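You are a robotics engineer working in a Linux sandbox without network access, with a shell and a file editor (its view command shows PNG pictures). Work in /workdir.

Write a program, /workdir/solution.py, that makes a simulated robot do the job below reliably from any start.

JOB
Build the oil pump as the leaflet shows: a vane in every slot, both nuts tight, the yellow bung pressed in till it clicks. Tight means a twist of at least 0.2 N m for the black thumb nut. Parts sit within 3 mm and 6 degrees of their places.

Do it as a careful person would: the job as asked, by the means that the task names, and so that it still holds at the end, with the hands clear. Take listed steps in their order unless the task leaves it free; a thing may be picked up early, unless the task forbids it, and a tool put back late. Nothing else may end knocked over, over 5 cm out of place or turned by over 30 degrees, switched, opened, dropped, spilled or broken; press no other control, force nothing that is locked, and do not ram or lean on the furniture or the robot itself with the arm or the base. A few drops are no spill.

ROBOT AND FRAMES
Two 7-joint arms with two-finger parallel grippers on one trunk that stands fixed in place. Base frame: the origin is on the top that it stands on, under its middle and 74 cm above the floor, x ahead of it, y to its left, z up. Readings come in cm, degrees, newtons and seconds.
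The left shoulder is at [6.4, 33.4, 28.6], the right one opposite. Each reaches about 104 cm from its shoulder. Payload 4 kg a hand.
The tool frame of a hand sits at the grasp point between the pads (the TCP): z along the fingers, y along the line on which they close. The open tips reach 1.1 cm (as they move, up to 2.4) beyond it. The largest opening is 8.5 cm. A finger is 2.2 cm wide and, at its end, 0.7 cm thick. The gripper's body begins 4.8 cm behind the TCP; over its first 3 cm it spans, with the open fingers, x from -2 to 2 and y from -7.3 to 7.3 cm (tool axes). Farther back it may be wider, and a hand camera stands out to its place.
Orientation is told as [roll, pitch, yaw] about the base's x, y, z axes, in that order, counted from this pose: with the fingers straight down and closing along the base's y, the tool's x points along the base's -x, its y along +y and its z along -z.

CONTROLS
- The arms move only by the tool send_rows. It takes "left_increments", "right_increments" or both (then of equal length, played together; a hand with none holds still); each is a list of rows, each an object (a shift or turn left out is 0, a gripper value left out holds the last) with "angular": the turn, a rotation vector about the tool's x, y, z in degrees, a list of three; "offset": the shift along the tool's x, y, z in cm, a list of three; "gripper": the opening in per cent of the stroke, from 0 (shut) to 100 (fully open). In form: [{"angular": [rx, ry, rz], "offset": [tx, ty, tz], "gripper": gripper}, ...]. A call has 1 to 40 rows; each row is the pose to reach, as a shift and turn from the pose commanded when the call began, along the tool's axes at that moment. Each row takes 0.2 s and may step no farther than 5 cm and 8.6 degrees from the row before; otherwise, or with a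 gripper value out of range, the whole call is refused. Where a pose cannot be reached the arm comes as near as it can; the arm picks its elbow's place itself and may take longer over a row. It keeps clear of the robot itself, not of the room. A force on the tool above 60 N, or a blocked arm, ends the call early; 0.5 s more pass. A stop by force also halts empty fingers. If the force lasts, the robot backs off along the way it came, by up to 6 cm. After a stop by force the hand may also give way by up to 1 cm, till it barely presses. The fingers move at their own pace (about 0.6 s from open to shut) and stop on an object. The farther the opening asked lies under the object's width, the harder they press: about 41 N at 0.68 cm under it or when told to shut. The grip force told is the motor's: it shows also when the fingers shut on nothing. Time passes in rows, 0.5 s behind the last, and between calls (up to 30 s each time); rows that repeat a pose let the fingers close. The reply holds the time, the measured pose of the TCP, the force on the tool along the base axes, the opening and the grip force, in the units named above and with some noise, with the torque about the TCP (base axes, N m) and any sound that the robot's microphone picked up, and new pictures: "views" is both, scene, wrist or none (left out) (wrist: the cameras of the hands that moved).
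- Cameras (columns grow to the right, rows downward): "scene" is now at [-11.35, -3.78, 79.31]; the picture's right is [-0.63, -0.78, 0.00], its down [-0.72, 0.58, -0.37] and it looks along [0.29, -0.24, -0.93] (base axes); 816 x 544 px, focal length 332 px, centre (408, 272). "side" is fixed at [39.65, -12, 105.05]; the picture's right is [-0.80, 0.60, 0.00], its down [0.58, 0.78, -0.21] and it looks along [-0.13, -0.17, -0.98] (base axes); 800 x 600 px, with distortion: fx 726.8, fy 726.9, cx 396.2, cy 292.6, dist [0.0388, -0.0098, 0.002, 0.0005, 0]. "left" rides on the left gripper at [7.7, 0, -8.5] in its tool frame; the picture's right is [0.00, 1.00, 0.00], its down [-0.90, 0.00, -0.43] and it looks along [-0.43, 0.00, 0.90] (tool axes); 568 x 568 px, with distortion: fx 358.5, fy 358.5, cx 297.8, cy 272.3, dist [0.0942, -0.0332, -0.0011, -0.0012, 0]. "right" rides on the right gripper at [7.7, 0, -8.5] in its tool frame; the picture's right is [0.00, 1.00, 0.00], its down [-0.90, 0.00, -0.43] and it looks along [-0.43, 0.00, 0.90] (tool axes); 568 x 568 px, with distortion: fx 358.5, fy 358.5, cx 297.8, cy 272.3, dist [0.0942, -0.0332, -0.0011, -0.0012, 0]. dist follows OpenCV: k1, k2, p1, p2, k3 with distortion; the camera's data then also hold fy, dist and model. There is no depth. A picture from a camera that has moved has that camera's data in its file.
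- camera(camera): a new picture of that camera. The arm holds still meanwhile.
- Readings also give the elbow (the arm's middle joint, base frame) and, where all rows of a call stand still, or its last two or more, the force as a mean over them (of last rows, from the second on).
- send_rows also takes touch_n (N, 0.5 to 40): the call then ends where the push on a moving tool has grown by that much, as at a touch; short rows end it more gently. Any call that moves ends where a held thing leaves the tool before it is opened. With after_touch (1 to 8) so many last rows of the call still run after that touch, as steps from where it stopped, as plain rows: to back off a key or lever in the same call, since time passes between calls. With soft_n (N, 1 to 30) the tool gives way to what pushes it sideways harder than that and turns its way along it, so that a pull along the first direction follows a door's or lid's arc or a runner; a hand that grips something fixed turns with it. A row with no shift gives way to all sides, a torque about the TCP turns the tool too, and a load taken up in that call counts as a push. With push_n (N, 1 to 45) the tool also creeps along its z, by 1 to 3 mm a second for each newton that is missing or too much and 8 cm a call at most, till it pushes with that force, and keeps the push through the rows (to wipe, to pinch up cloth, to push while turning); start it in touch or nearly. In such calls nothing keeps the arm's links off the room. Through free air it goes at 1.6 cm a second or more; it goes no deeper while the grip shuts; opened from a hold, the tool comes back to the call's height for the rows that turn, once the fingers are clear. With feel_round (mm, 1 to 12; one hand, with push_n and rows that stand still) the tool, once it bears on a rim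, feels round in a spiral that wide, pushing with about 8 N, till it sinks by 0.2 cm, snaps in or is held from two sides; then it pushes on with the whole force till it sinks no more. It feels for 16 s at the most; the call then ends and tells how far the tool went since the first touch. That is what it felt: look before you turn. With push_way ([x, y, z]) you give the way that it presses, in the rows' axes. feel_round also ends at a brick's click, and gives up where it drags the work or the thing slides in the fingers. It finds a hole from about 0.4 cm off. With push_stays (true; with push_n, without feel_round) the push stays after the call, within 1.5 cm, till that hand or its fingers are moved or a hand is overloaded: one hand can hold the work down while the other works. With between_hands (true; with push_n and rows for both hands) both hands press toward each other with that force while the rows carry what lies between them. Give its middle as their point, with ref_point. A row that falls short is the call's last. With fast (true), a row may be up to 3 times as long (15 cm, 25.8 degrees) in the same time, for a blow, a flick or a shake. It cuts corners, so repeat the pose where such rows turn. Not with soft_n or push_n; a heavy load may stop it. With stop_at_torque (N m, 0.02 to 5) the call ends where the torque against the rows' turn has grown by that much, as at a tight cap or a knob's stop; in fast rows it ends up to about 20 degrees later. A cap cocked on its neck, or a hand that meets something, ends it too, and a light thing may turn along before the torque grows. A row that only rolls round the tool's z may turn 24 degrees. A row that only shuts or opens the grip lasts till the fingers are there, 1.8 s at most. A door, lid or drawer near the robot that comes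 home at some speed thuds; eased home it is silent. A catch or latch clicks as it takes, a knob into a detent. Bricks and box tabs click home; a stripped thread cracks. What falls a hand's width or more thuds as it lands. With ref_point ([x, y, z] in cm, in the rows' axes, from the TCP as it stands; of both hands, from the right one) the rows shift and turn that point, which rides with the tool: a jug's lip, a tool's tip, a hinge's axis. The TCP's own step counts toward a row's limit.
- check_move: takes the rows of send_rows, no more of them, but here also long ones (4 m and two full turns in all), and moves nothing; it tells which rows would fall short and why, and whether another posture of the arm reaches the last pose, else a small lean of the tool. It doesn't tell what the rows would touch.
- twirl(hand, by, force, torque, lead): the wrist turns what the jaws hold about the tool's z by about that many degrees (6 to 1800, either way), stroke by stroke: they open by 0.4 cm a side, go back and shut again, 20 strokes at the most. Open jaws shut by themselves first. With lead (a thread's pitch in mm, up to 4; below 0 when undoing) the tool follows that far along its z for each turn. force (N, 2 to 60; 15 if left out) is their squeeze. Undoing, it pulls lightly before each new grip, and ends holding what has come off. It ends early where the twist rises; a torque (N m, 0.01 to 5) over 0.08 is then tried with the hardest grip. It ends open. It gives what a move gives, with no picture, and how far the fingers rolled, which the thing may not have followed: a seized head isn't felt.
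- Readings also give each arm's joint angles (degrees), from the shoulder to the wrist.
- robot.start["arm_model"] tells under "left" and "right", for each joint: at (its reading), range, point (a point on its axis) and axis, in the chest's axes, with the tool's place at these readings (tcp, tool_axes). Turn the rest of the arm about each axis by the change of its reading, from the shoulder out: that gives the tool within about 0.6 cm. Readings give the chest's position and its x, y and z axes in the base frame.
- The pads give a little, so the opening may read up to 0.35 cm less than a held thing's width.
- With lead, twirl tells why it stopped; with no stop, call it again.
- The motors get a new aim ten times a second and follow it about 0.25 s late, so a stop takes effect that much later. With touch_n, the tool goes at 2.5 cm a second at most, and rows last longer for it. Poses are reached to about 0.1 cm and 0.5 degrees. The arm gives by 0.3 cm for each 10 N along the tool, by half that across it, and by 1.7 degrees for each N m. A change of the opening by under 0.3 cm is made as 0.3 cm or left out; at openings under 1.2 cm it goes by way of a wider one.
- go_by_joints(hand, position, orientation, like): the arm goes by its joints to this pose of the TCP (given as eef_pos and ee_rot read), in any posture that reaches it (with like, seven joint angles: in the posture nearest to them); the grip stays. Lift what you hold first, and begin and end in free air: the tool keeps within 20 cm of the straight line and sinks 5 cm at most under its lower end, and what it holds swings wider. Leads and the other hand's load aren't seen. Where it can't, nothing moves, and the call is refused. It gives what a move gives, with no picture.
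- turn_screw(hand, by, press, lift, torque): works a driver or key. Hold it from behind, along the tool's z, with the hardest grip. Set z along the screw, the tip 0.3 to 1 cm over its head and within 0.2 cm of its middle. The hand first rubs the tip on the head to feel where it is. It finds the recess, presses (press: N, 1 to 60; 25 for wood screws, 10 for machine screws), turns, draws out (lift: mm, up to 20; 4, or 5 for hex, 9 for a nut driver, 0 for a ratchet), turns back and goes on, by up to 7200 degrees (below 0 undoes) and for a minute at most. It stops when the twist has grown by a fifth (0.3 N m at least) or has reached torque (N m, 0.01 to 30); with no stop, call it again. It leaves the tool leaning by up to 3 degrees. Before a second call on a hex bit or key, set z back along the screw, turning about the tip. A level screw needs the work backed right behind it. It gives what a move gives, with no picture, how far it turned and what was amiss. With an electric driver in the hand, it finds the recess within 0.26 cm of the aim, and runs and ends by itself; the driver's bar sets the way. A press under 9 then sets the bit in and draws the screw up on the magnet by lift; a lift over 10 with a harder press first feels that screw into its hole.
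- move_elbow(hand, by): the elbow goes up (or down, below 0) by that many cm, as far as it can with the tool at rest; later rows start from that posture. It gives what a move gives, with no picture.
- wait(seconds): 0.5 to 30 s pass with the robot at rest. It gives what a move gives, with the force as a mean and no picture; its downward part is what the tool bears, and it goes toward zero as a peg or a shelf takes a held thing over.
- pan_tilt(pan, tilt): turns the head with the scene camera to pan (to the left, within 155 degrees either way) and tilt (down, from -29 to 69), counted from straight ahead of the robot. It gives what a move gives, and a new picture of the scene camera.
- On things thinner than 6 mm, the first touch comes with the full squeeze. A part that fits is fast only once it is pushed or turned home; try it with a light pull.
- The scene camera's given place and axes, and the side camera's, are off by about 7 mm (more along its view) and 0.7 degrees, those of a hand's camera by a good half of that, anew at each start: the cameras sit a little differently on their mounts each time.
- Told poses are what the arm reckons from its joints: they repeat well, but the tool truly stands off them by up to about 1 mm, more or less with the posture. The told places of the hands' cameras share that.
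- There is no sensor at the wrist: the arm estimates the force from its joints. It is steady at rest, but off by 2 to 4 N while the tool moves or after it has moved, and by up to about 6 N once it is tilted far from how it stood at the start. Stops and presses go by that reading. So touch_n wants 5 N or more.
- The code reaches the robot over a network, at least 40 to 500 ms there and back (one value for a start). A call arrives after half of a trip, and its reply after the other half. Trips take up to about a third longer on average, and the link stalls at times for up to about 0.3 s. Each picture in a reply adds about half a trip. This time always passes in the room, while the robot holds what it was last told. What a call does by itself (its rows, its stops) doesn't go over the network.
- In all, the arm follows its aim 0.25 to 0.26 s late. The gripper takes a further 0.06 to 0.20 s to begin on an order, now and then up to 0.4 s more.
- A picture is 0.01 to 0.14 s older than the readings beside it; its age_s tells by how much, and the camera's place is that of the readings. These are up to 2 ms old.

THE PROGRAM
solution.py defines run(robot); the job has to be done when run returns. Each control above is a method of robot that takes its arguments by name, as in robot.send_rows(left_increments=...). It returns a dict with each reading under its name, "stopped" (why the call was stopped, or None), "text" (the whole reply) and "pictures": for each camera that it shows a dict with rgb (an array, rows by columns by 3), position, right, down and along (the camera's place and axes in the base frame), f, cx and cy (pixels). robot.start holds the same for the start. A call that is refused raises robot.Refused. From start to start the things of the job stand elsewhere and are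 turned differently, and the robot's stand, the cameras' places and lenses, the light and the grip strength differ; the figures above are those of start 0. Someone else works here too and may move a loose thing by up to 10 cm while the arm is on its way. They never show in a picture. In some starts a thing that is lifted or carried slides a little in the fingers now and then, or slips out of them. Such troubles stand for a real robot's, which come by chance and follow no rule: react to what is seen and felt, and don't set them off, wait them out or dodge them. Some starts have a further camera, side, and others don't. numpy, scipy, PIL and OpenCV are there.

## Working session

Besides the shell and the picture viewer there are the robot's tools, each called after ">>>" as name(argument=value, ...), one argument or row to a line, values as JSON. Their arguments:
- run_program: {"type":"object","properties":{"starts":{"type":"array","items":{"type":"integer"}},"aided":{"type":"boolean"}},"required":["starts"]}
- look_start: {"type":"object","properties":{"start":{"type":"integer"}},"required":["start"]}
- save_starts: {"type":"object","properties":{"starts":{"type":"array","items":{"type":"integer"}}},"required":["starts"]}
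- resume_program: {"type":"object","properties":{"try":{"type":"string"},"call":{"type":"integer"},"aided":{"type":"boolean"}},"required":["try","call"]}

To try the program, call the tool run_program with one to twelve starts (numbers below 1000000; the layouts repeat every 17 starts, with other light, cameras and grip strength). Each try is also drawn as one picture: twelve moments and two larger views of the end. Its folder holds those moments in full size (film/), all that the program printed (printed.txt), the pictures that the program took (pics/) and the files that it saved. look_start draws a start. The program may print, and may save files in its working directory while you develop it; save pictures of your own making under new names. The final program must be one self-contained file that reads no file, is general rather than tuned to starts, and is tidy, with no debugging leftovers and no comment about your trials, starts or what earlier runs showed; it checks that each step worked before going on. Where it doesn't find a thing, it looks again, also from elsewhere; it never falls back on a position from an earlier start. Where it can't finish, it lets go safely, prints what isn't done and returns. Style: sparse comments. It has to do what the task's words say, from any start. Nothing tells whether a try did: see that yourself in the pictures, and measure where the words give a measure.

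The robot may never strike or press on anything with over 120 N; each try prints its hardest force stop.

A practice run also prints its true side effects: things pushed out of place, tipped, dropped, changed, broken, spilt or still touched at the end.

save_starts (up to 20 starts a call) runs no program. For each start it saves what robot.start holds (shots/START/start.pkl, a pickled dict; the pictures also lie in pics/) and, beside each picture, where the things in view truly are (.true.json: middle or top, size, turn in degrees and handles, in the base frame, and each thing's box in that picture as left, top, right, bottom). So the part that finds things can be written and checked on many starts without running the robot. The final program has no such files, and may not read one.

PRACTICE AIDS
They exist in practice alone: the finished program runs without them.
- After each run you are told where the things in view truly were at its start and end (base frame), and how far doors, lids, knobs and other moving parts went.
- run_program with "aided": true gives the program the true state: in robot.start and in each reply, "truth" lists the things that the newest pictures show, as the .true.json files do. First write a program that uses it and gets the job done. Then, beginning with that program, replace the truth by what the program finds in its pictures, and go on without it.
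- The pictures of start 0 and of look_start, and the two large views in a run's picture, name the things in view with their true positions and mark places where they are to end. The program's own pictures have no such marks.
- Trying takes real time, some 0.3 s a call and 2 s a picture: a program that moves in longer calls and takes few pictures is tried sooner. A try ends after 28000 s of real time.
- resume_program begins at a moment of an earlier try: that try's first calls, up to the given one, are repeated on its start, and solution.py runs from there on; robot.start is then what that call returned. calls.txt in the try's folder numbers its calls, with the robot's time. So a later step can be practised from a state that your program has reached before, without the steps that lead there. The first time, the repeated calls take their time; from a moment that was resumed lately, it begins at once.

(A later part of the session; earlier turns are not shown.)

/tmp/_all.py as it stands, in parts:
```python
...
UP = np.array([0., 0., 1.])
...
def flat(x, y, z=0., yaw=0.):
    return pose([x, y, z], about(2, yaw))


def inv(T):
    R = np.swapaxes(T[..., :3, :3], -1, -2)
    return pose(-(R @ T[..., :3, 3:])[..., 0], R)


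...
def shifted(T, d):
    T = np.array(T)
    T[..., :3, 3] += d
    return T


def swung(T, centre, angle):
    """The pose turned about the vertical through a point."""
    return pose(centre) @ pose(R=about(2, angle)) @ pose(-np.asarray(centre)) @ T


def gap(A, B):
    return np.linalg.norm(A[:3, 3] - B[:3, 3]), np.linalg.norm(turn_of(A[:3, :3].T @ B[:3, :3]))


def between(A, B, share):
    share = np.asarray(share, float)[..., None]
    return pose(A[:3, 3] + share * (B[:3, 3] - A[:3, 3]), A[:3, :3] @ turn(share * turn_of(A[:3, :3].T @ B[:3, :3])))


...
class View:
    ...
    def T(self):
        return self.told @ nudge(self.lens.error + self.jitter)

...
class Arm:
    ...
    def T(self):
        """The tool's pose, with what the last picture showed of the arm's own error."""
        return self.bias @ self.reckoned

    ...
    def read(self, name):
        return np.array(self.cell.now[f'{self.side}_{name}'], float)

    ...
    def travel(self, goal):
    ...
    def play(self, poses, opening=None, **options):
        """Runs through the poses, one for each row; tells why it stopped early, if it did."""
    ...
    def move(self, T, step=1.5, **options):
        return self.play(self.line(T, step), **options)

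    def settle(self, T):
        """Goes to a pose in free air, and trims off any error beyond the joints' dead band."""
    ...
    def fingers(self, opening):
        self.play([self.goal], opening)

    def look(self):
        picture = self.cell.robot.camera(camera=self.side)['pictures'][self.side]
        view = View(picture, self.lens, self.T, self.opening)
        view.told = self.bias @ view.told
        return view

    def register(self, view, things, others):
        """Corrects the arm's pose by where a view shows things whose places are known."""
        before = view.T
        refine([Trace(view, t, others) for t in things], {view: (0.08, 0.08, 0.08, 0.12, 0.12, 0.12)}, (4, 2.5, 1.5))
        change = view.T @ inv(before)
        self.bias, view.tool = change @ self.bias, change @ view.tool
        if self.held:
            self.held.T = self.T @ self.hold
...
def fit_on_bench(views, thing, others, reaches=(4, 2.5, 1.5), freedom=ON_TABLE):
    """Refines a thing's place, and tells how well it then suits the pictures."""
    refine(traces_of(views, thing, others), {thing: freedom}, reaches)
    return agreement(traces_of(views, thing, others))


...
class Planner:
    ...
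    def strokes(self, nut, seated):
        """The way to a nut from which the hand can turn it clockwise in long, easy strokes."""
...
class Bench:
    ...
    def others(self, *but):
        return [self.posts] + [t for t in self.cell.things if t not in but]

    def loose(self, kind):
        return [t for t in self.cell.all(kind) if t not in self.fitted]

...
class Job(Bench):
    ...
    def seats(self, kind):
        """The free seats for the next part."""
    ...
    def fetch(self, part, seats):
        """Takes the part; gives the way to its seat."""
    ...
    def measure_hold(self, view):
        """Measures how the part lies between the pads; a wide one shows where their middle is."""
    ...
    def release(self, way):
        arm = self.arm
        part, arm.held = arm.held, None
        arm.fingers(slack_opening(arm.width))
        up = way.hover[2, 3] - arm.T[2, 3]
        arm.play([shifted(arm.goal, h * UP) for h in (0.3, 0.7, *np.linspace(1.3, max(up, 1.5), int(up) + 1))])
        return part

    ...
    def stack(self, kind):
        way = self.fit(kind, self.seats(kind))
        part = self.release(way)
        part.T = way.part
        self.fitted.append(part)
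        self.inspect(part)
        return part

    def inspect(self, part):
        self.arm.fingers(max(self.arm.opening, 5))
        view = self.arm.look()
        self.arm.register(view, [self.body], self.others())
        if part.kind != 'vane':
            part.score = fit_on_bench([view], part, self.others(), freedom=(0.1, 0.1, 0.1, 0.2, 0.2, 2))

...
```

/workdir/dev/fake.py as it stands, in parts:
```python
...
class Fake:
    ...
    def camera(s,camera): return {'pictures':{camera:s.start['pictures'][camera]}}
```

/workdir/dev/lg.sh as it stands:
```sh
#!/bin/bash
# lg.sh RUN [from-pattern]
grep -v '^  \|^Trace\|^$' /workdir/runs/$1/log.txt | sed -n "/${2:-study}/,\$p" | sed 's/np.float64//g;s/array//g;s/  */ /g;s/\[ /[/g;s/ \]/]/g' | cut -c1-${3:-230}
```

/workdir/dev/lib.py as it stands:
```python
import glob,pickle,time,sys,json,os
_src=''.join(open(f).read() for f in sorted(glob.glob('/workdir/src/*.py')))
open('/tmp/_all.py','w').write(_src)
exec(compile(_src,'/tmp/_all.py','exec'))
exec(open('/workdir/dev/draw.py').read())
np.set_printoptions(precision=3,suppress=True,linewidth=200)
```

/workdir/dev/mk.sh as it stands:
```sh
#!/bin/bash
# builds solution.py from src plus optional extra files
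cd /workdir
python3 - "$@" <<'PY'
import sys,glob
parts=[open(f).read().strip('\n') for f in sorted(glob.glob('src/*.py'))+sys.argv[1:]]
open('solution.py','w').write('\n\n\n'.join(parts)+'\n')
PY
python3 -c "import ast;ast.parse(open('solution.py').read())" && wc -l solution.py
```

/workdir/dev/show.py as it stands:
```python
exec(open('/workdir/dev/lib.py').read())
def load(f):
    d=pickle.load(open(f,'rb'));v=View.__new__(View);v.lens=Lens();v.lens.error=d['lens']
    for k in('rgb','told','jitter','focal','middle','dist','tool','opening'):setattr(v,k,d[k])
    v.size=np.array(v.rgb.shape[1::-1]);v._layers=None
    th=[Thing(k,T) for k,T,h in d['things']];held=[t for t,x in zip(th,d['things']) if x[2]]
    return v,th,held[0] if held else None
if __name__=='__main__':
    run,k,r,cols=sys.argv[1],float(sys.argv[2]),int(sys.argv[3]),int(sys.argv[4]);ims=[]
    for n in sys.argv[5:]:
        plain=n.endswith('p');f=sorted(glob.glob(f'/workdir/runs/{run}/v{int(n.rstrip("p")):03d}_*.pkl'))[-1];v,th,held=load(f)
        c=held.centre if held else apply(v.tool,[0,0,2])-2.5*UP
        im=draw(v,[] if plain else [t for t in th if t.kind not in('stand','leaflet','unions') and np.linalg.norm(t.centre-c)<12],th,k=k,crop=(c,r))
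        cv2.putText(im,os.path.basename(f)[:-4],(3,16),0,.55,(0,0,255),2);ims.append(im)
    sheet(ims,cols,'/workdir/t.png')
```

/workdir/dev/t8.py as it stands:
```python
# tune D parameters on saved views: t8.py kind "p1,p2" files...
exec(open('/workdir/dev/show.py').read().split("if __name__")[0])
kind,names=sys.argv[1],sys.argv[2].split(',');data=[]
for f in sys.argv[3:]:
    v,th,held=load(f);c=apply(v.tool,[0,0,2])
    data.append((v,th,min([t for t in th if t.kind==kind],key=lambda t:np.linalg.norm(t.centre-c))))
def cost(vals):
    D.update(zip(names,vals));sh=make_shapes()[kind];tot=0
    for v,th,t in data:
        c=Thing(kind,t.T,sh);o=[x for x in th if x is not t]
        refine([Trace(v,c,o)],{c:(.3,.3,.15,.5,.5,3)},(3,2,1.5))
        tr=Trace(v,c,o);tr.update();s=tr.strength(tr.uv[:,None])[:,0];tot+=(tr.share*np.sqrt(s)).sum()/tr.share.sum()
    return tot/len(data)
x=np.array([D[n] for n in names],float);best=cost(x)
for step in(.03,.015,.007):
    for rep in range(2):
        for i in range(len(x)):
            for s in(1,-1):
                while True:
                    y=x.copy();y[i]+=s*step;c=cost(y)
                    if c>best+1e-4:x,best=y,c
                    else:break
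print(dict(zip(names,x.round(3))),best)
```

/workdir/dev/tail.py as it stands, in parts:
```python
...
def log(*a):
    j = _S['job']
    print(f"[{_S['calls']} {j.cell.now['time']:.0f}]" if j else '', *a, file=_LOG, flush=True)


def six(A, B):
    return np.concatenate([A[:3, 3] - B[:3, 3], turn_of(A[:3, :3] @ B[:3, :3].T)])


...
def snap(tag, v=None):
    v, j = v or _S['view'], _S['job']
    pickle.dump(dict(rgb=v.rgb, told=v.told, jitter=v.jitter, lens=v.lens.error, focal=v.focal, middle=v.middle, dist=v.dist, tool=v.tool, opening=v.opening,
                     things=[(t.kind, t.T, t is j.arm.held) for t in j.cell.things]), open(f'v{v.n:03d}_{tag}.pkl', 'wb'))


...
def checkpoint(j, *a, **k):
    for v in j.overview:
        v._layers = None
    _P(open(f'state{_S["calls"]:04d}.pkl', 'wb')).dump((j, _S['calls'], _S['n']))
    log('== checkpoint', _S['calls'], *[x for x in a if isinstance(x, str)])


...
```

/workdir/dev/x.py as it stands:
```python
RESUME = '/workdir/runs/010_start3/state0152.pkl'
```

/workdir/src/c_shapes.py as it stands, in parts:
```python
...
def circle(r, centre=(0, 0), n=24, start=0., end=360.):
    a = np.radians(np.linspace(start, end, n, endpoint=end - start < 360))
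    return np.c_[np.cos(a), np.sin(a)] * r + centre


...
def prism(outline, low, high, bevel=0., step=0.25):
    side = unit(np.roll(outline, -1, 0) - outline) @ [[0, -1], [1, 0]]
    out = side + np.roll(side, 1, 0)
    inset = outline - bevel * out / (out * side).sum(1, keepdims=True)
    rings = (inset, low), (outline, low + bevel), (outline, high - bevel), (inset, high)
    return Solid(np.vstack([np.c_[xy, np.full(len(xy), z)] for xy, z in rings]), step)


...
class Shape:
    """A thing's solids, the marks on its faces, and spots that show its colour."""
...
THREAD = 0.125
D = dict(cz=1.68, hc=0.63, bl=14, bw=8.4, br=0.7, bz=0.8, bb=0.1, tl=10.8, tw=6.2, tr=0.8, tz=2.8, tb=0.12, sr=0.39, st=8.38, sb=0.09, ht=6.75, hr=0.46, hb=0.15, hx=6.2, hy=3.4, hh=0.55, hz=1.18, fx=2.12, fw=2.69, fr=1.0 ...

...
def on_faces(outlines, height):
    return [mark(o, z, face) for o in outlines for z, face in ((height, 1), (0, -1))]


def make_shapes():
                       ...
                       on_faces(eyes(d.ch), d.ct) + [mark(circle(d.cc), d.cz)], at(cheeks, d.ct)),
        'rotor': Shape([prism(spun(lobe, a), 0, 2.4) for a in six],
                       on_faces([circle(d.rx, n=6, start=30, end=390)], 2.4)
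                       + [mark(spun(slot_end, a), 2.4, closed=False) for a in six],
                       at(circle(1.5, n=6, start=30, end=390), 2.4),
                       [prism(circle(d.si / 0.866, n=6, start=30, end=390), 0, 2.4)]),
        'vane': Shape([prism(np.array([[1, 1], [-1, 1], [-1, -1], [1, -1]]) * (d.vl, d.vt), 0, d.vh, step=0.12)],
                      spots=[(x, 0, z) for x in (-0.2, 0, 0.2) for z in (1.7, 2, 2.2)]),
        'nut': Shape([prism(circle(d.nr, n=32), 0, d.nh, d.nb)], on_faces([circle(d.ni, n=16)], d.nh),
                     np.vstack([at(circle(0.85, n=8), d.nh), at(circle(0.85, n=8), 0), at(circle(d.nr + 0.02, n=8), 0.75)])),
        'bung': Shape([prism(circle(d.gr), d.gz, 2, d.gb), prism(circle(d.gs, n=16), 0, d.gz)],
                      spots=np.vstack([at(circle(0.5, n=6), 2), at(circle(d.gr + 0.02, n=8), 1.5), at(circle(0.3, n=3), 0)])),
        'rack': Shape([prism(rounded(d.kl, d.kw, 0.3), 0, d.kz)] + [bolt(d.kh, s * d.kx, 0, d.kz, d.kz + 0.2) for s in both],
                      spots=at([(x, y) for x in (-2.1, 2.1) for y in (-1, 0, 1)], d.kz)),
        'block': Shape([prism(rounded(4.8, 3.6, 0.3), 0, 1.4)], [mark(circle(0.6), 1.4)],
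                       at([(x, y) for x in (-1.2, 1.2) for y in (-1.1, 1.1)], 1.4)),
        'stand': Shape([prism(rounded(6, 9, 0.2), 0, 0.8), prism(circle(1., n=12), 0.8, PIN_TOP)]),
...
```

```bash
cd /workdir; dev/lg.sh 011_start3 . 170 | grep -v 'register\|settle\|Refusal' | tail -22; head -3 runs/011_start3/calls.txt; tail -2 runs/011_start3/calls.txt; grep -n ' 36[0-3]\.' runs/010_start3/calls.txt; grep -c Refusal runs/01[01]_start3/log.txt; cat > dev/rs.sh <<'E'
#!/bin/bash
# rs.sh RUN STATE [extra]: builds a resuming solution and tells the call number
cd /workdir
t=$(grep "checkpoint $2 " runs/$1/log.txt | sed 's/^\[[0-9]* \([0-9.]*\)\].*/\1/')
echo "RESUME = '/workdir/runs/$1/state$(printf %04d $2).pkl'" > dev/x.py
dev/mk.sh dev/tail.py dev/x.py $3
awk -v t=$t '{d=$2-t; if(d<0)d=-d; if(d<0.6)print}' runs/$1/calls.txt
E
chmod +x dev/rs.sh
```

```text
[192 460] == checkpoint 192 vane
[192 460] plan vane final cost 4.6 lean 20 drop 1.03 open 1.90 cpu 1
[196 481] confirm 35 vane True 0.59 [0.03 -0.07 0. 0.01 0. 0.43]
[201 490] held vane 0.53 30.3 [0.02 0. -0.01 0. -0.01 0.]
[208 513] hold 36 0.64 [0.04 -0. 0.04 0. -0. -0.] lens 0.07
[210 518] lower -0.06 [1.7 1.1 -0.6]
[214 523] inspect 37 vane None 0.64 [0. 0. 0. 0. 0. 0.]
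[214 523] == checkpoint 214 plate
[214 523] plan plate final cost 2.0 lean 10 drop 0.09 open 6.80 cpu 0
[217 532] confirm 38 plate True 0.86 [-0.15 -0.11 0. -0.09 -0.01 0.09]
[222 542] held plate 5.36 32.5 [-0.03 0. 0.03 0. 0.11 0.]
[226 555] hold 39 0.86 [0.06 0. -0.09 -0.32 0.18 0.04] lens 0.05
[228 561] lower 0.06 [0. -0.2 -2.1]
[232 565] inspect 40 plate None 0.87 [0.04 0.01 0. -0.03 -0.02 -0.06]
[232 565] == checkpoint 232 cover
[232 565] plan cover final cost 1.5 lean 10 drop 0.00 open 6.80 cpu 0
[238 587] confirm 41 cover True 0.65 [-0.03 0.14 0.07 -0.03 -0.02 0.67]
[243 596] held cover 5.36 32.9 [-0.06 0. 0.02 0. 0.18 0.]
[249 617] hold 42 0.55 [-0.08 0.01 0.07 0.08 -0.87 -0.13] lens 0.05
[251 622] lower 0.03 [-2.1 0.3 -0.8]
[255 627] inspect 43 cover None 0.48 [0.03 -0.03 0.01 0.05 -0.01 -0.01]
[255 627] end cpu 6
1 1.1 s send_rows
2 8.8 s go_by_joints
3 9.8 s send_rows
249 626.7 s send_rows
250 627.1 s camera
145:145 360.8 s send_rows
146:146 362.3 s send_rows
147:147 362.6 s camera
runs/010_start3/log.txt:5
runs/011_start3/log.txt:2
```

```bash
cd /workdir; python3 dev/t8.py cover ct,cb,cr,ch,cc,cz runs/011_start3/v04[123]*;  python3 dev/show.py 011_start3 2 280 2 41 41p 43 43p
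```

```text
{'ct': np.float64(1.367), 'cb': np.float64(0.105), 'cr': np.float64(1.39), 'ch': np.float64(0.49), 'cc': np.float64(0.517), 'cz': np.float64(1.77)} 3.788077173829373
```

View /workdir/t.png

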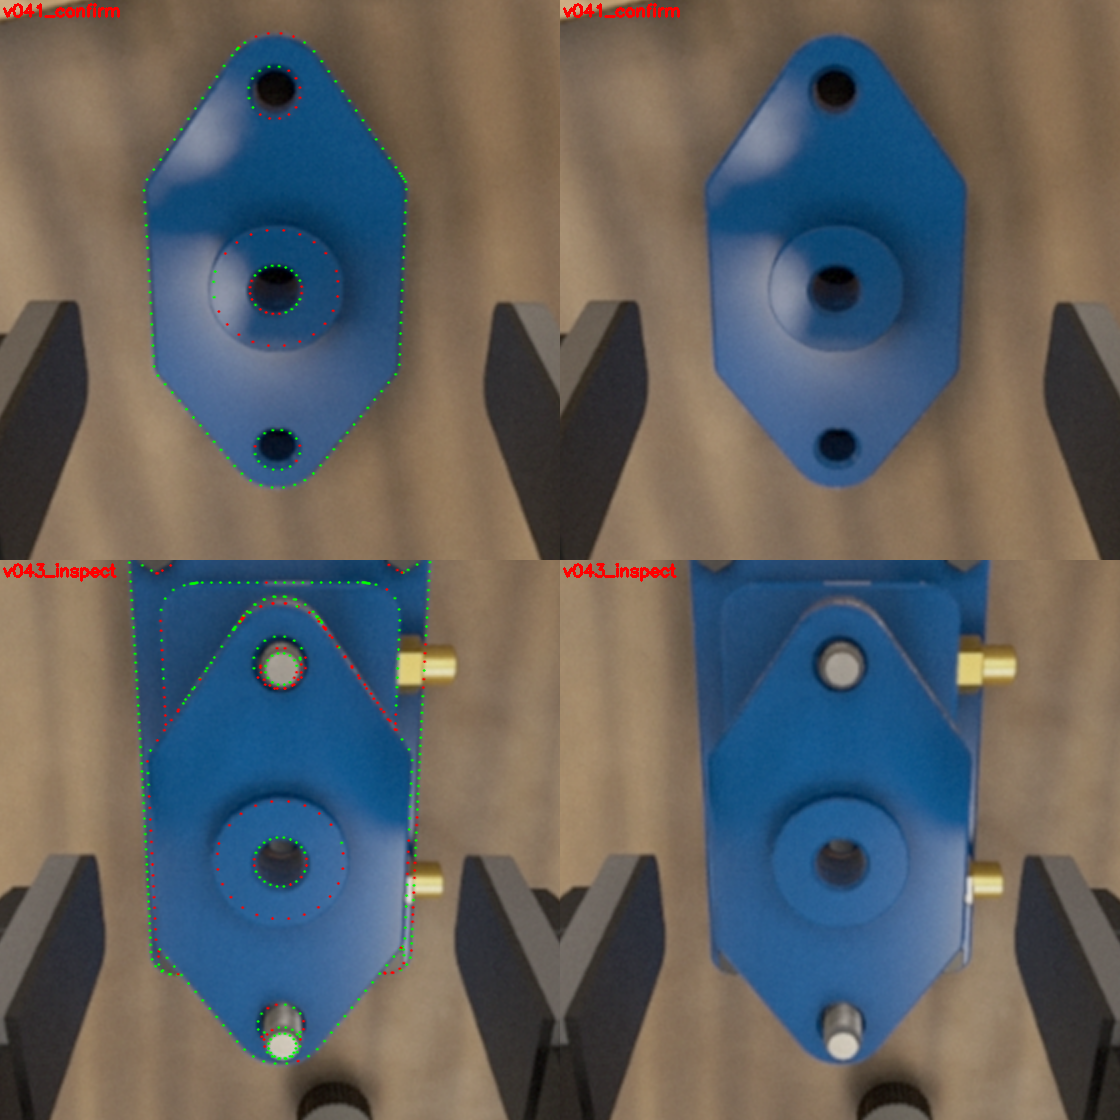

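```bash
cd /workdir; sed -i 's/ct=1.3, cb=0.15, cr=1.3, ch=0.52, cc=0.54/ct=1.32, cb=0.1, cr=1.39, ch=0.51, cc=0.53/; s/cz=1.68/cz=1.72/' src/c_shapes.py; cat > dev/x2.py <<'E'
def rep(j, tag):
    a = j.arm
    log(tag, 'pos', a.T[:3, 3], 'err', six(a.T, a.goal), 'F', a.read('wrist_force'), 'M', a.read('wrist_torque'), 'op', a.opening, a.read('finger_force'), '|', j.cell.now['text'].replace('\n', '/')[:200])


def experiment(j):
    a = j.arm
    j.stack('cover')
    checkpoint(j, 'nut')
    way = j.fetch(j.loose('nut')[0], j.seats('nut')).put
    a.travel(way.q)
    a.move(shifted(way.part @ inv(a.hold), 1.0 * UP), 1.)
    v = a.look()
    j.measure_hold(v)
    a.register(v, [j.body] + j.fitted, j.others())
    tool = way.part @ inv(a.hold)
    a.settle(shifted(tool, 0.55 * UP))
    for h in np.arange(0.45, -0.4, -0.1):
        a.play([shifted(tool, h * UP)] * 3)
        rep(j, f'nut bottom {a.held.T[2, 3] - j.cell.level:.2f}')
        if a.read('wrist_force')[2] > 8:
            break
    c = way.part[:3, 3]
    for k in range(4):
        g = a.goal
        a.play([swung(g, c, -x) for x in (5, 10, 15, 20, 20, 20)])
        rep(j, f'turn {20 * k + 20}')
    nut = j.release(way)
    j.fitted.append(nut)
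    j.inspect(nut)
    checkpoint(j, 'tighten')
E
dev/rs.sh 011_start3 232 dev/x2.py
```

```text
1941 solution.py
226 565.2 s send_rows
227 565.5 s camera
```

>>> resume_program(
  try="011_start3",
  call=227,
)

```text
start 3: the program ran to its end; ended at 682 s after 52 calls; force stops 0; side effects: none; picture: runs/012_start3/film.png
truly, at the start (base frame, cm): port plate middle [15.0, 77.5, 2.2], turned -90.0 degrees; port plate middle [24.0, 77.5, 2.2], turned -90.0 degrees; pump rotor middle [6.9, 44.1, 1.2], turned 118.0 degrees; cam ring middle [3.8, 69.3, 1.2], turned 104.0 degrees; pump vane middle [16.5, 30.2, 1.8], turned 0.0 degrees; pump vane middle [16.5, 26.0, 1.8], turned 0.0 degrees; pump vane middle [16.5, 21.8, 1.8], turned 0.0 degrees; pump vane middle [24.0, 30.2, 1.8], turned 0.0 degrees; pump vane middle [24.0, 26.0, 1.8], turned 0.0 degrees; pump vane middle [24.0, 21.8, 1.8], turned 0.0 degrees; pump cover middle [19.7, 13.3, 0.9], turned 77.0 degrees; black thumb nut middle [16.7, 63.5, 0.8], turned -114.0 degrees; black thumb nut middle [33.3, 29.9, 0.8], turned 135.0 degrees; priming bung middle [13.4, 27.1, 1.0], turned -116.0 degrees; pen pot middle [52.0, 13.0, 4.9], turned -90.0 degrees; pump leaflet middle [40.7, 60.6, 13.3], turned -96.0 degrees
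truly, at the end (base frame, cm): port plate middle [18.6, 51.0, 3.1], turned 90.0 degrees; port plate middle [18.6, 51.0, 6.1], turned 90.0 degrees; pump rotor middle [18.5, 51.0, 4.6], turned 151.0 degrees; cam ring middle [18.5, 51.0, 4.6], turned -90.0 degrees; pump vane middle [17.2, 51.8, 4.6], turned -29.0 degrees; pump vane middle [18.5, 52.5, 4.6], turned 91.0 degrees; pump vane middle [19.8, 51.8, 4.6], turned 31.0 degrees; pump vane middle [17.3, 50.2, 4.6], turned 31.0 degrees; pump cover middle [18.5, 51.0, 7.3], turned -90.0 degrees; black thumb nut middle [16.7, 63.5, 0.8], turned -114.0 degrees; black thumb nut middle [18.5, 55.0, 9.0], turned 83.0 degrees; priming bung middle [13.4, 27.1, 1.0], turned -116.0 degrees; pump leaflet middle [40.7, 60.6, 13.3], turned -96.0 degrees; box leaflet middle [44.9, -25.0, 13.3], turned -90.0 degrees; spares box left back ear middle [23.9, -28.2, 0.2], turned to 0.0 degrees (shut 90.0, open 0.0); spares box left lid wing middle [22.9, -37.9, 0.2], turned to 0.0 degrees (shut 90.0, open 0.0)
truly, parts that move: spares box inner wall turns from 90 (shut) to 0 (open) degrees: 0 at the start, 0 to 0 on the way, 0 at the end; spares box left back ear turns from 90 (shut) to 0 (open) degrees: 0 at the start, 0 to 0 on the way, 0 at the end; spares box wall top turns from 90 (shut) to 0 (open) degrees: -0 at the start, -0 to -0 on the way, -0 at the end; spares box left front ear turns from 90 (shut) to 0 (open) degrees: -0 at the start, -0 to -0 on the way, -0 at the end; spares box left lid wing turns from 90 (shut) to 0 (open) degrees: 0 at the start, 0 to 0 on the way, 0 at the end
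```

```bash
cd /workdir; dev/lg.sh 012_start3 'checkpoint.*nut' 260
```

```text
[255 626] == checkpoint 255 nut
[255 626] plan nut final cost 2.7 lean -5 drop 0.00 open 3.98 cpu 0
[258 640] confirm 44 nut True 0.63 [-0.12 0.05 -0.01 0.01 -0.02 -0.]
[263 649] held nut 2.58 33.0 [-0.03 0. 0.03 0. 0.02 0.]
[267 656] hold 45 0.4 [-0.01 0.06 0.02 0.03 0.42 -0.03] lens 0.05
[267 656] register [-0.06 -0.01 -0.06 0.03 0.13 0.01]
[268 657] settle [0. -0.08 0.35] [0. -0.03 0.01] [0.07 -0.23 -0.1]
[269 659] nut bottom 8.50 pos [18.56 54.98 11.38] err [0. -0.03 -0.03 0.07 -0.23 -0.1] F [0.5 0. -0.7] M [0.03 0.05 0.14] op 2.58 33.0 | time: 658.8/left_eef_pos: [18.62, 54.99, 11.44]/left_ee_rot: [0.4, -5.3, -105.2]/left_wrist_force: [0.5, 0.0, -0.7]/left_me
[270 660] nut bottom 8.40 pos [18.55 54.99 11.28] err [-0.01 -0.02 -0.03 0.07 -0.23 -0.1] F [0.5 -0.4 -0.4] M [0.13 0.05 -0.02] op 2.58 32.7 | time: 660.2/left_eef_pos: [18.61, 55.0, 11.34]/left_ee_rot: [0.4, -5.3, -105.2]/left_wrist_force: [0.5, -0.4, -0.4]/l
[271 662] nut bottom 8.32 pos [18.52 55.02 11.2] err [-0.04 0.01 -0.01 0.07 -0.23 -0.1] F [-0.2 0.4 -0.6] M [0.13 0.18 -0.07] op 2.58 32.9 | time: 661.7/left_eef_pos: [18.58, 55.03, 11.26]/left_ee_rot: [0.4, -5.3, -105.2]/left_wrist_force: [-0.2, 0.4, -0.6]/le
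[272 663] nut bottom 8.18 pos [18.51 55.02 11.06] err [-0.05 0.01 -0.05 0.1 -0.14 -0.1] F [-0.7 -0.1 -0.8] M [0.14 0.1 0.] op 2.58 33.6 | time: 663.1/left_eef_pos: [18.57, 55.03, 11.12]/left_ee_rot: [0.3, -5.3, -105.2]/left_wrist_force: [-0.7, -0.1, -0.8]/left
[273 664] nut bottom 8.18 pos [18.51 55.02 11.06] err [-0.05 0.01 0.05 0.1 -0.14 -0.1] F [-0.9 -0.3 -0.9] M [0.12 0.09 0.01] op 2.58 32.9 | time: 664.5/left_eef_pos: [18.57, 55.03, 11.12]/left_ee_rot: [0.3, -5.3, -105.2]/left_wrist_force: [-0.9, -0.3, -0.9]/le
[274 666] nut bottom 8.18 pos [18.51 55.02 11.06] err [-0.05 0.01 0.15 0.1 -0.14 -0.1] F [-0.6 -0.9 3.] M [0.1 0.1 -0.01] op 2.58 32.7 | time: 665.9/left_eef_pos: [18.57, 55.03, 11.12]/left_ee_rot: [0.3, -5.3, -105.2]/left_wrist_force: [-0.6, -0.9, 3.0]/left_m
[275 667] nut bottom 8.18 pos [18.51 55.02 11.06] err [-0.05 0.01 0.25 0.1 -0.14 -0.1] F [-0.8 -1.3 5.7] M [0.09 0.11 0.01] op 2.58 32.6 | time: 667.3/left_eef_pos: [18.57, 55.03, 11.12]/left_ee_rot: [0.3, -5.3, -105.2]/left_wrist_force: [-0.8, -1.3, 5.7]/left
[276 669] nut bottom 8.18 pos [18.52 55.02 11.06] err [-0.04 0.01 0.35 0. -0.11 -0.1] F [-3.2 -1.9 8.8] M [0.07 0.12 -0.01] op 2.58 33.0 | time: 668.7/left_eef_pos: [18.58, 55.03, 11.12]/left_ee_rot: [0.3, -5.4, -105.2]/left_wrist_force: [-3.2, -1.9, 8.8]/left
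[277 671] turn 20 pos [18.54 55.01 11.05] err [-0.02 -0.03 0.34 0.01 0.21 0.47] F [-3.6 -1.1 8.5] M [-0.05 0.11 0.11] op 2.58 32.7 | time: 670.8/left_eef_pos: [18.6, 55.02, 11.11]/left_ee_rot: [0.0, -5.5, -124.6]/left_wrist_force: [-3.6, -1.1, 8.5]/left_mean f
[278 673] turn 40 pos [18.55 55. 11.03] err [-0.02 -0.06 0.32 -0.04 0.16 -0.02] F [-3.2 -1.7 8.9] M [0.01 0.1 -0.03] op 2.58 32.6 | time: 672.8/left_eef_pos: [18.61, 55.01, 11.09]/left_ee_rot: [0.1, -5.5, -145.1]/left_wrist_force: [-3.2, -1.7, 8.9]/left_mean f
[279 675] turn 60 pos [18.55 54.98 11.02] err [-0.04 -0.09 0.31 0.13 0.01 -0.03] F [-1.7 -2.8 8.9] M [-0.12 0.21 0.26] op 2.58 32.9 | time: 674.9/left_eef_pos: [18.61, 54.99, 11.08]/left_ee_rot: [0.0, -5.3, -165.1]/left_wrist_force: [-1.7, -2.8, 8.9]/left_mean
[280 677] turn 80 pos [18.56 54.97 11.01] err [-0.05 -0.11 0.3 -0.21 0.11 0.2] F [-1.6 -3.1 8.5] M [-0.03 0.1 0.03] op 2.58 32.3 | time: 676.9/left_eef_pos: [18.62, 54.98, 11.07]/left_ee_rot: [0.3, -5.4, 175.1]/left_wrist_force: [-1.6, -3.1, 8.5]/left_mean for
[284 682] register [0.06 0.06 0.04 0.06 -0.04 0.02]
[284 682] inspect 46 nut None 0.56 [0. 0.12 0.01 -0.01 -0.01 -0.01]
[284 682] == checkpoint 284 tighten
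[284 682] end cpu 2
```

```bash
cd /workdir; python3 dev/show.py 012_start3 3 170 3 44 45 46 44p 45p 46p
```

```text
(no output)
```

View /workdir/t.png

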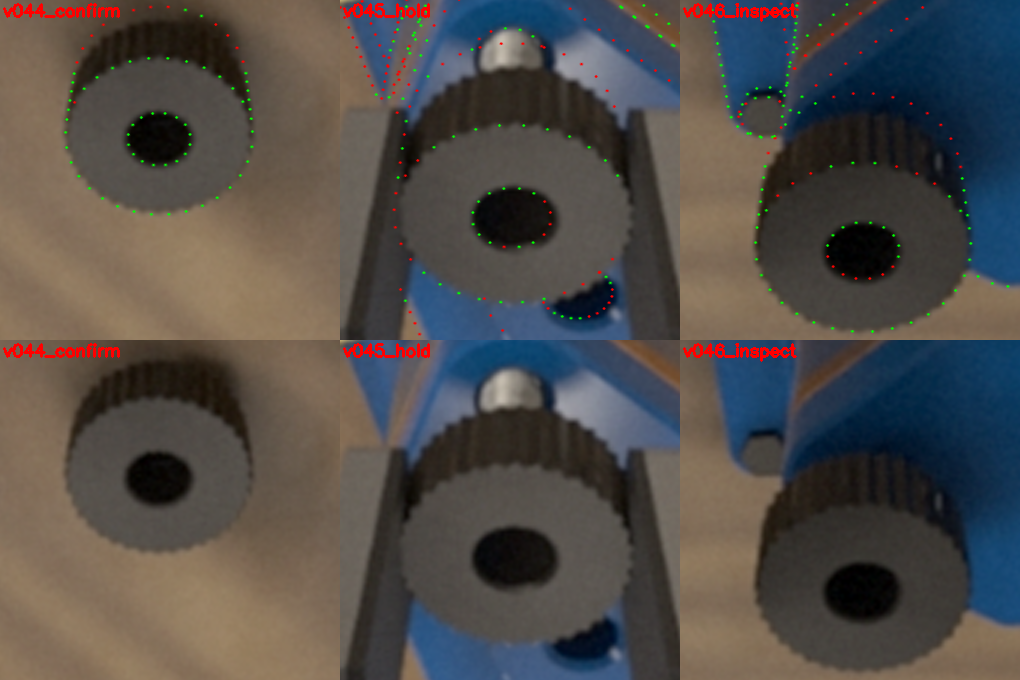

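```bash
cd /workdir; python3 - <<'E'
s=open('src/c_shapes.py').read()
s=s.replace("Shape([prism(circle(d.nr, n=32), 0, d.nh, d.nb)], on_faces([circle(d.ni, n=16)], d.nh),","Shape([prism(circle(d.nr, n=32), d.nl, d.nh), prism(circle(d.nc), 0, d.nl)], on_faces([circle(d.ni, n=16)], d.nh),").replace("nb=0,","nl=0.4, nc=0.8,")
open('src/c_shapes.py','w').write(s)
E
python3 dev/t8.py nut nr,nl,nh,ni runs/012_start3/v04[456]*
cat > dev/x2.py <<'E'
def rep(j, tag):
    a = j.arm
    log(tag, 'err', six(a.T, a.goal), 'F', a.read('wrist_force'), 'M', a.read('wrist_torque'), 'op', a.opening, a.read('finger_force'), j.cell.now.get('left_mean force'), j.cell.now.get('left_mean torque'))


def truth(j, tag):
    r = j.cell.robot.camera(camera=j.arm.side)
    t = r['truth']
    t = t['things'] if isinstance(t, dict) else t
    log(tag, [{k: v for k, v in x.items() if k in ('centre', 'yaw', 'foot_top_z') or tag == 'full'} for x in t if 'nut' in x['name'] and x['centre'][2] > 5])


def experiment(j):
    a = j.arm
    nut = j.fitted[-1]
    seated = flat(*nut.T[:2, 3], 7.7 + j.cell.level + 0.2)
    way = j.planner.strokes(nut, seated)
    log('strokes', way.sweep, way.q)
    a.fingers(4)
    a.travel(way.q)
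    v = a.look()
    a.register(v, [j.body] + j.fitted[:-1], j.others())
    fit_on_bench([v], nut, j.others(), freedom=(0.2, 0.2, 0.1, 0.01, 0.01, 0.01))
    snap('nut')
    log('nut', nut.T[:3, 3])
    d = (nut.T - seated)[:3, 3] * (1, 1, 0)
    tool, c = shifted(way.tool, d), nut.T[:3, 3]
    a.move(tool, 0.7, opening=3.4)
    truth(j, 'full')
    turns = np.linspace(0, way.sweep, int(way.sweep / 7.5) + 1)
    for k in range(14):
        a.fingers(2.58 - 0.3)
        m0 = a.read('wrist_torque')
        s = a.play([swung(tool, c, -x) for x in [*turns[1:], turns[-1], turns[-1]]])
        rep(j, f'stroke {k} {m0}')
        if k == 0:
            log(j.cell.now['text'].replace('\n', '/'))
        a.fingers(3.4)
        a.play([swung(tool, c, -x) for x in turns[-2::-1]])
        truth(j, '')
        if k in (6, 8, 10):
            checkpoint(j, 'stroke')
    j.tool, j.c, j.turns = tool, c, turns
    checkpoint(j, 'stroke')
E
dev/rs.sh 012_start3 284 dev/x2.py; tail -1 runs/012_start3/calls.txt
```

```text
{'nr': np.float64(1.29), 'nl': np.float64(0.49), 'nh': np.float64(1.52), 'ni': np.float64(0.47)} 3.9610378824164663
1954 solution.py
278 681.8 s send_rows
279 682.2 s camera
279 682.2 s camera
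```

>>> resume_program(
  try="012_start3",
  call=279,
  aided=true,
)

```text
start 3: the program ran to its end; ended at 881 s after 75 calls; force stops 0; side effects: none; picture: runs/013_start3/film.png
truly, at the start (base frame, cm): port plate middle [15.0, 77.5, 2.2], turned -90.0 degrees; port plate middle [24.0, 77.5, 2.2], turned -90.0 degrees; pump rotor middle [6.9, 44.1, 1.2], turned 118.0 degrees; cam ring middle [3.8, 69.3, 1.2], turned 104.0 degrees; pump vane middle [16.5, 30.2, 1.8], turned 0.0 degrees; pump vane middle [16.5, 26.0, 1.8], turned 0.0 degrees; pump vane middle [16.5, 21.8, 1.8], turned 0.0 degrees; pump vane middle [24.0, 30.2, 1.8], turned 0.0 degrees; pump vane middle [24.0, 26.0, 1.8], turned 0.0 degrees; pump vane middle [24.0, 21.8, 1.8], turned 0.0 degrees; pump cover middle [19.7, 13.3, 0.9], turned 77.0 degrees; black thumb nut middle [16.7, 63.5, 0.8], turned -114.0 degrees; black thumb nut middle [33.3, 29.9, 0.8], turned 135.0 degrees; priming bung middle [13.4, 27.1, 1.0], turned -116.0 degrees; pen pot middle [52.0, 13.0, 4.9], turned -90.0 degrees; pump leaflet middle [40.7, 60.6, 13.3], turned -96.0 degrees
truly, at the end (base frame, cm): port plate middle [18.6, 51.0, 3.1], turned 90.0 degrees; port plate middle [18.6, 51.0, 6.1], turned 90.0 degrees; cam ring middle [18.5, 51.0, 4.6], turned -90.0 degrees; pump cover middle [18.5, 51.0, 7.3], turned -90.0 degrees; black thumb nut middle [16.7, 63.5, 0.8], turned -114.0 degrees; black thumb nut middle [18.5, 55.0, 8.3], turned 27.0 degrees; priming bung middle [13.4, 27.1, 1.0], turned -116.0 degrees; pump leaflet middle [40.7, 60.6, 13.3], turned -96.0 degrees; box leaflet middle [44.9, -25.0, 13.3], turned -90.0 degrees; spares box left back ear middle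 [23.9, -28.2, 0.2], turned to 0.0 degrees (shut 90.0, open 0.0); spares box left lid wing middle [22.9, -37.9, 0.2], turned to 0.0 degrees (shut 90.0, open 0.0); spares box left side middle [23.9, -18.3, 0.2], turned to 0.0 degrees (shut 90.0, open 0.0)
truly, parts that move: spares box left back ear turns from 90 (shut) to 0 (open) degrees: 0 at the start, 0 to 0 on the way, 0 at the end; spares box left lid wing turns from 90 (shut) to 0 (open) degrees: 0 at the start, 0 to 0 on the way, 0 at the end; spares box left side turns from 90 (shut) to 0 (open) degrees: 0 at the start, 0 to 0 on the way, 0 at the end; spares box inner wall turns from 90 (shut) to 0 (open) degrees: 0 at the start, 0 to 0 on the way, 0 at the end; spares box left front ear turns from 90 (shut) to 0 (open) degrees: -0 at the start, -0 to -0 on the way, -0 at the end; spares box wall top turns from 90 (shut) to 0 (open) degrees: -0 at the start, -0 to -0 on the way, -0 at the end; spares box front wall turns from 90 (shut) to 0 (open) degrees: -0 at the start, -0 to -0 on the way, -0 at the end; spares box right front ear turns from 90 (shut) to 0 (open) degrees: -0 at the start, -0 to -0 on the way, -0 at the end
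```

```bash
cd /workdir; dev/lg.sh 013_start3 . 900
```

```text
[284 682] strokes 150.0 [-60.56 8.82 0. 134.26 0. 36.92 -39.44]
[287 692] register [-0.05 -0.03 -0.1 0.01 0. -0.04]
[287 692] nut [18.62 54.94 8.]
[288 694] full [{'name': 'black thumb nut', 'centre': [18.5, 55.0, 9.0], 'size': [2.6, 2.6, 1.5], 'yaw': 83.0, 'tilt': 0, 'foot_top_z': [8.2, 9.7]}]
[290 701] stroke 0 [-0.08 0.08 0.26] err [-0.09 0. -0.07 0.11 0.35 0.36] F [-2.4 0.1 -0.1] M [0.04 0.07 0.] op 2.55 8.3 [-2.31, 0.12, -0.16] None
[290 701] time: 701.4/left_eef_pos: [18.57, 54.97, 10.62]/left_ee_rot: [0.2, -0.3, 130.4]/left_wrist_force: [-2.4, 0.1, -0.1]/left_mean force: [-2.31, 0.12, -0.16]/left_wrist_torque: [0.04, 0.07, 0.0]/left_opening: 2.55/left_finger_force: 8.3/left_joint angles: [-90.6, 18.7, -37.3, 136.4, 23.0, 30.7, 84.4]/left_elbow: [5.2, 46.1, 68.6]/right_eef_pos: [38.01, -32.96, 39.98]/right_ee_rot: [-0.2, 0.0, 179.8]/right_wrist_force: [-2.0, -1.1, -1.2]/right_mean force: [-1.93, -1.11, -1.19]/right_wrist_torque: [0.03, -0.26, 0.08]/right_opening: 8.51/right_finger_force: 0.0/right_joint angles: [9.5, 0.5, 10.1, 89.0, -0.3, 90.5, 0.4]/right_elbow: [6.5, -33.49, 70.7]/left joints allow a turn about the tool's z of: [170.0, -360.0]/chest position: [0.0, 0.02, 28.59]/chest axes: [[1.0, 0.0, 0.0], [0.0, 1.0, 0.0], [0.0, 0.0, 1.0]]
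[292 708] [{'centre': [18.5, 55.0, 8.9], 'yaw': -64.0, 'foot_top_z': [8.2, 9.7]}]
[294 715] stroke 1 [0.15 -0.08 -0.02] err [-0.1 0.01 -0.06 0.38 0.18 -0.14] F [-2.8 2.3 0.2] M [0.29 0.18 0.01] op 2.58 9.5 [-2.76, 2.41, 0.15] None
[296 721] [{'centre': [18.5, 55.0, 8.9], 'yaw': 146.0, 'foot_top_z': [8.1, 9.6]}]
[298 728] stroke 2 [0.11 0.37 0.03] err [-0.11 0. -0.05 0.09 0.07 -0.04] F [-2.5 -0.1 -0.1] M [0.1 0.06 0.02] op 2.58 9.7 [-2.33, -0.15, -0.02] None
[300 734] [{'centre': [18.5, 55.0, 8.8], 'yaw': -1.0, 'foot_top_z': [8.1, 9.6]}]
[302 741] stroke 3 [0.05 0.16 0.] err [-0.07 0. -0.04 -0.18 0.23 -0.24] F [-1.8 -0.7 0.5] M [0.02 0.24 0.17] op 2.58 9.7 [-1.9, -0.68, 0.51] None
[304 747] [{'centre': [18.5, 55.0, 8.8], 'yaw': -146.0, 'foot_top_z': [8.0, 9.5]}]
[306 754] stroke 4 [0.02 0.26 0.05] err [-0.07 -0.04 -0.04 0.18 0.27 -0.24] F [-1.9 0.2 0.2] M [0.02 0.24 0.03] op 2.55 10.6 [-1.85, -0.03, 0.12] None
[308 761] [{'centre': [18.5, 55.0, 8.7], 'yaw': 69.0, 'foot_top_z': [8.0, 9.5]}]
[310 768] stroke 5 [-0.11 -0.01 0.11] err [-0.11 0.01 -0.05 0.02 0.14 0.06] F [-3.6 2.3 0.3] M [-0.09 0.01 0.07] op 2.58 9.8 [-3.7, 2.26, 0.17] None
[312 775] [{'centre': [18.5, 55.0, 8.7], 'yaw': -80.0, 'foot_top_z': [7.9, 9.4]}]
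[314 782] stroke 6 [0.3 0.07 0.05] err [-0.07 -0.01 -0.04 -0.05 0.08 0.06] F [-3.9 -0.6 0.] M [0.02 -0.01 -0.06] op 2.58 9.7 [-3.99, -0.41, 0.0] None
[316 788] [{'centre': [18.5, 55.0, 8.6], 'yaw': 134.0, 'foot_top_z': [7.9, 9.4]}]
[316 788] == checkpoint 316 stroke
[318 795] stroke 7 [0. -0.08 0.14] err [-0.1 0.03 -0.04 -0.04 0.22 0.16] F [-5.1 2.6 -0.6] M [-0.09 0.03 -0.09] op 2.58 9.8 [-4.86, 2.51, -0.48] None
[320 801] [{'centre': [18.5, 55.0, 8.6], 'yaw': -15.0, 'foot_top_z': [7.8, 9.3]}]
[322 808] stroke 8 [0.07 -0.13 -0.15] err [-0.08 -0.01 -0.04 -0.05 0.08 -0.24] F [-2.5 0.3 -0.1] M [0.01 -0.07 0.06] op 2.58 10.1 [-2.41, 0.06, 0.24] None
[324 814] [{'centre': [18.5, 55.0, 8.5], 'yaw': -165.0, 'foot_top_z': [7.8, 9.3]}]
[324 814] == checkpoint 324 stroke
[326 821] stroke 9 [0.02 0.18 0.08] err [-0.06 -0.02 -0.02 0.09 0.07 0.06] F [-3.1 -0.4 1.4] M [-0.11 0.05 0.11] op 2.58 9.7 [-2.99, -0.42, 1.24] None
[328 827] [{'centre': [18.5, 55.0, 8.5], 'yaw': 48.0, 'foot_top_z': [7.7, 9.2]}]
[330 834] stroke 10 [-0.14 0.14 -0.01] err [-0.07 -0.02 -0.03 -0.03 0.36 -0.04] F [-2. -0.4 0.1] M [-0.01 0.12 0.02] op 2.58 9.8 [-1.71, -0.34, 0.11] None
[332 840] [{'centre': [18.5, 55.0, 8.4], 'yaw': -98.0, 'foot_top_z': [7.7, 9.2]}]
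[332 840] == checkpoint 332 stroke
[334 847] stroke 11 [-0.04 0.19 0.12] err [-0.06 -0.04 -0.04 0.02 0.14 -0.14] F [-2.3 -0.9 0.] M [0.06 0.23 0.11] op 2.58 10.0 [-2.13, -0.96, -0.06] None
[336 853] [{'centre': [18.5, 55.0, 8.4], 'yaw': 118.0, 'foot_top_z': [7.6, 9.1]}]
[338 860] stroke 12 [0.04 0.2 0.14] err [0.01 -0.1 -0. 0.1 0.21 0.06] F [-0.8 -2.4 0.3] M [-0.15 0.1 0.11] op 2.58 9.1 [-0.62, -2.36, 0.58] None
[340 866] [{'centre': [18.5, 55.0, 8.3], 'yaw': 29.0, 'foot_top_z': [7.6, 9.1]}]
[342 874] stroke 13 [-0.14 -0.06 0.03] err [-0.05 -0.05 0.04 -0.04 0.22 -0.04] F [-2. -0.8 0.5] M [-0.2 0.02 0.08] op 2.58 9.9 [-1.69, -0.51, 0.54] None
[344 880] [{'centre': [18.5, 55.0, 8.3], 'yaw': 27.0, 'foot_top_z': [7.6, 9.1]}]
[344 880] == checkpoint 344 stroke
[344 880] end cpu 4
```

```bash
cd /workdir; cat > dev/x3.py <<'E'
exec(open('/workdir/dev/x2.py').read().split('def experiment')[0])
def experiment(j):
    a = j.arm
    tool, c = j.tool, j.c
    for op in (2.58 - 0.45, 0):
        a.fingers(op)
        rep(j, 'shut')
        for x in (2, 4, 7, 10, 15, 20, 30, 40):
            g = a.goal
            a.play([between(g, swung(tool, c, -x), .5)] + [swung(tool, c, -x)] * 3)
            rep(j, f'turn {x}')
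            truth(j, '')
        a.fingers(3.4)
        a.move(tool)
    for lim in (0.25, 0.4):
        a.fingers(0)
        s = a.play([swung(tool, c, -x) for x in np.arange(4, 61, 4)], stop_at_torque=lim)
        rep(j, f'lim {lim} {gap(a.T, tool)[1]:.1f} {s}')
        a.fingers(3.4)
        a.move(tool)
    truth(j, '')
E
dev/rs.sh 013_start3 344 dev/x3.py; tail -1 runs/013_start3/calls.txt
```

```text
1931 solution.py
353 880.1 s send_rows
354 880.4 s camera
354 880.4 s camera
```

>>> resume_program(
  try="013_start3",
  call=354,
  aided=true,
)

```text
start 3: the program ran to its end; ended at 942 s after 47 calls; force stops 0; side effects: none; picture: runs/014_start3/film.png
truly, at the start (base frame, cm): port plate middle [15.0, 77.5, 2.2], turned -90.0 degrees; port plate middle [24.0, 77.5, 2.2], turned -90.0 degrees; pump rotor middle [6.9, 44.1, 1.2], turned 118.0 degrees; cam ring middle [3.8, 69.3, 1.2], turned 104.0 degrees; pump vane middle [16.5, 30.2, 1.8], turned 0.0 degrees; pump vane middle [16.5, 26.0, 1.8], turned 0.0 degrees; pump vane middle [16.5, 21.8, 1.8], turned 0.0 degrees; pump vane middle [24.0, 30.2, 1.8], turned 0.0 degrees; pump vane middle [24.0, 26.0, 1.8], turned 0.0 degrees; pump vane middle [24.0, 21.8, 1.8], turned 0.0 degrees; pump cover middle [19.7, 13.3, 0.9], turned 77.0 degrees; black thumb nut middle [16.7, 63.5, 0.8], turned -114.0 degrees; black thumb nut middle [33.3, 29.9, 0.8], turned 135.0 degrees; priming bung middle [13.4, 27.1, 1.0], turned -116.0 degrees; pen pot middle [52.0, 13.0, 4.9], turned -90.0 degrees; pump leaflet middle [40.7, 60.6, 13.3], turned -96.0 degrees
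truly, at the end (base frame, cm): port plate middle [18.6, 51.0, 3.1], turned 90.0 degrees; port plate middle [18.5, 51.0, 6.1], turned 90.0 degrees; cam ring middle [18.5, 51.0, 4.6], turned -90.0 degrees; pump cover middle [18.5, 51.0, 7.3], turned -91.0 degrees; black thumb nut middle [16.7, 63.5, 0.8], turned -114.0 degrees; black thumb nut middle [18.5, 55.0, 8.3], turned 7.0 degrees; priming bung middle [13.4, 27.1, 1.0], turned -116.0 degrees; pump leaflet middle [40.7, 60.6, 13.3], turned -96.0 degrees; box leaflet middle [44.9, -25.0, 13.3], turned -90.0 degrees; spares box left back ear middle [23.9, -28.2, 0.2], turned to 0.0 degrees (shut 90.0, open 0.0); spares box left lid wing middle [22.9, -37.9, 0.2], turned to 0.0 degrees (shut 90.0, open 0.0); spares box left side middle [23.9, -18.3, 0.2], turned to 0.0 degrees (shut 90.0, open 0.0)
truly, parts that move: spares box left back ear turns from 90 (shut) to 0 (open) degrees: 0 at the start, 0 to 0 on the way, 0 at the end; spares box left lid wing turns from 90 (shut) to 0 (open) degrees: 0 at the start, 0 to 0 on the way, 0 at the end; spares box left side turns from 90 (shut) to 0 (open) degrees: 0 at the start, 0 to 0 on the way, 0 at the end
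```

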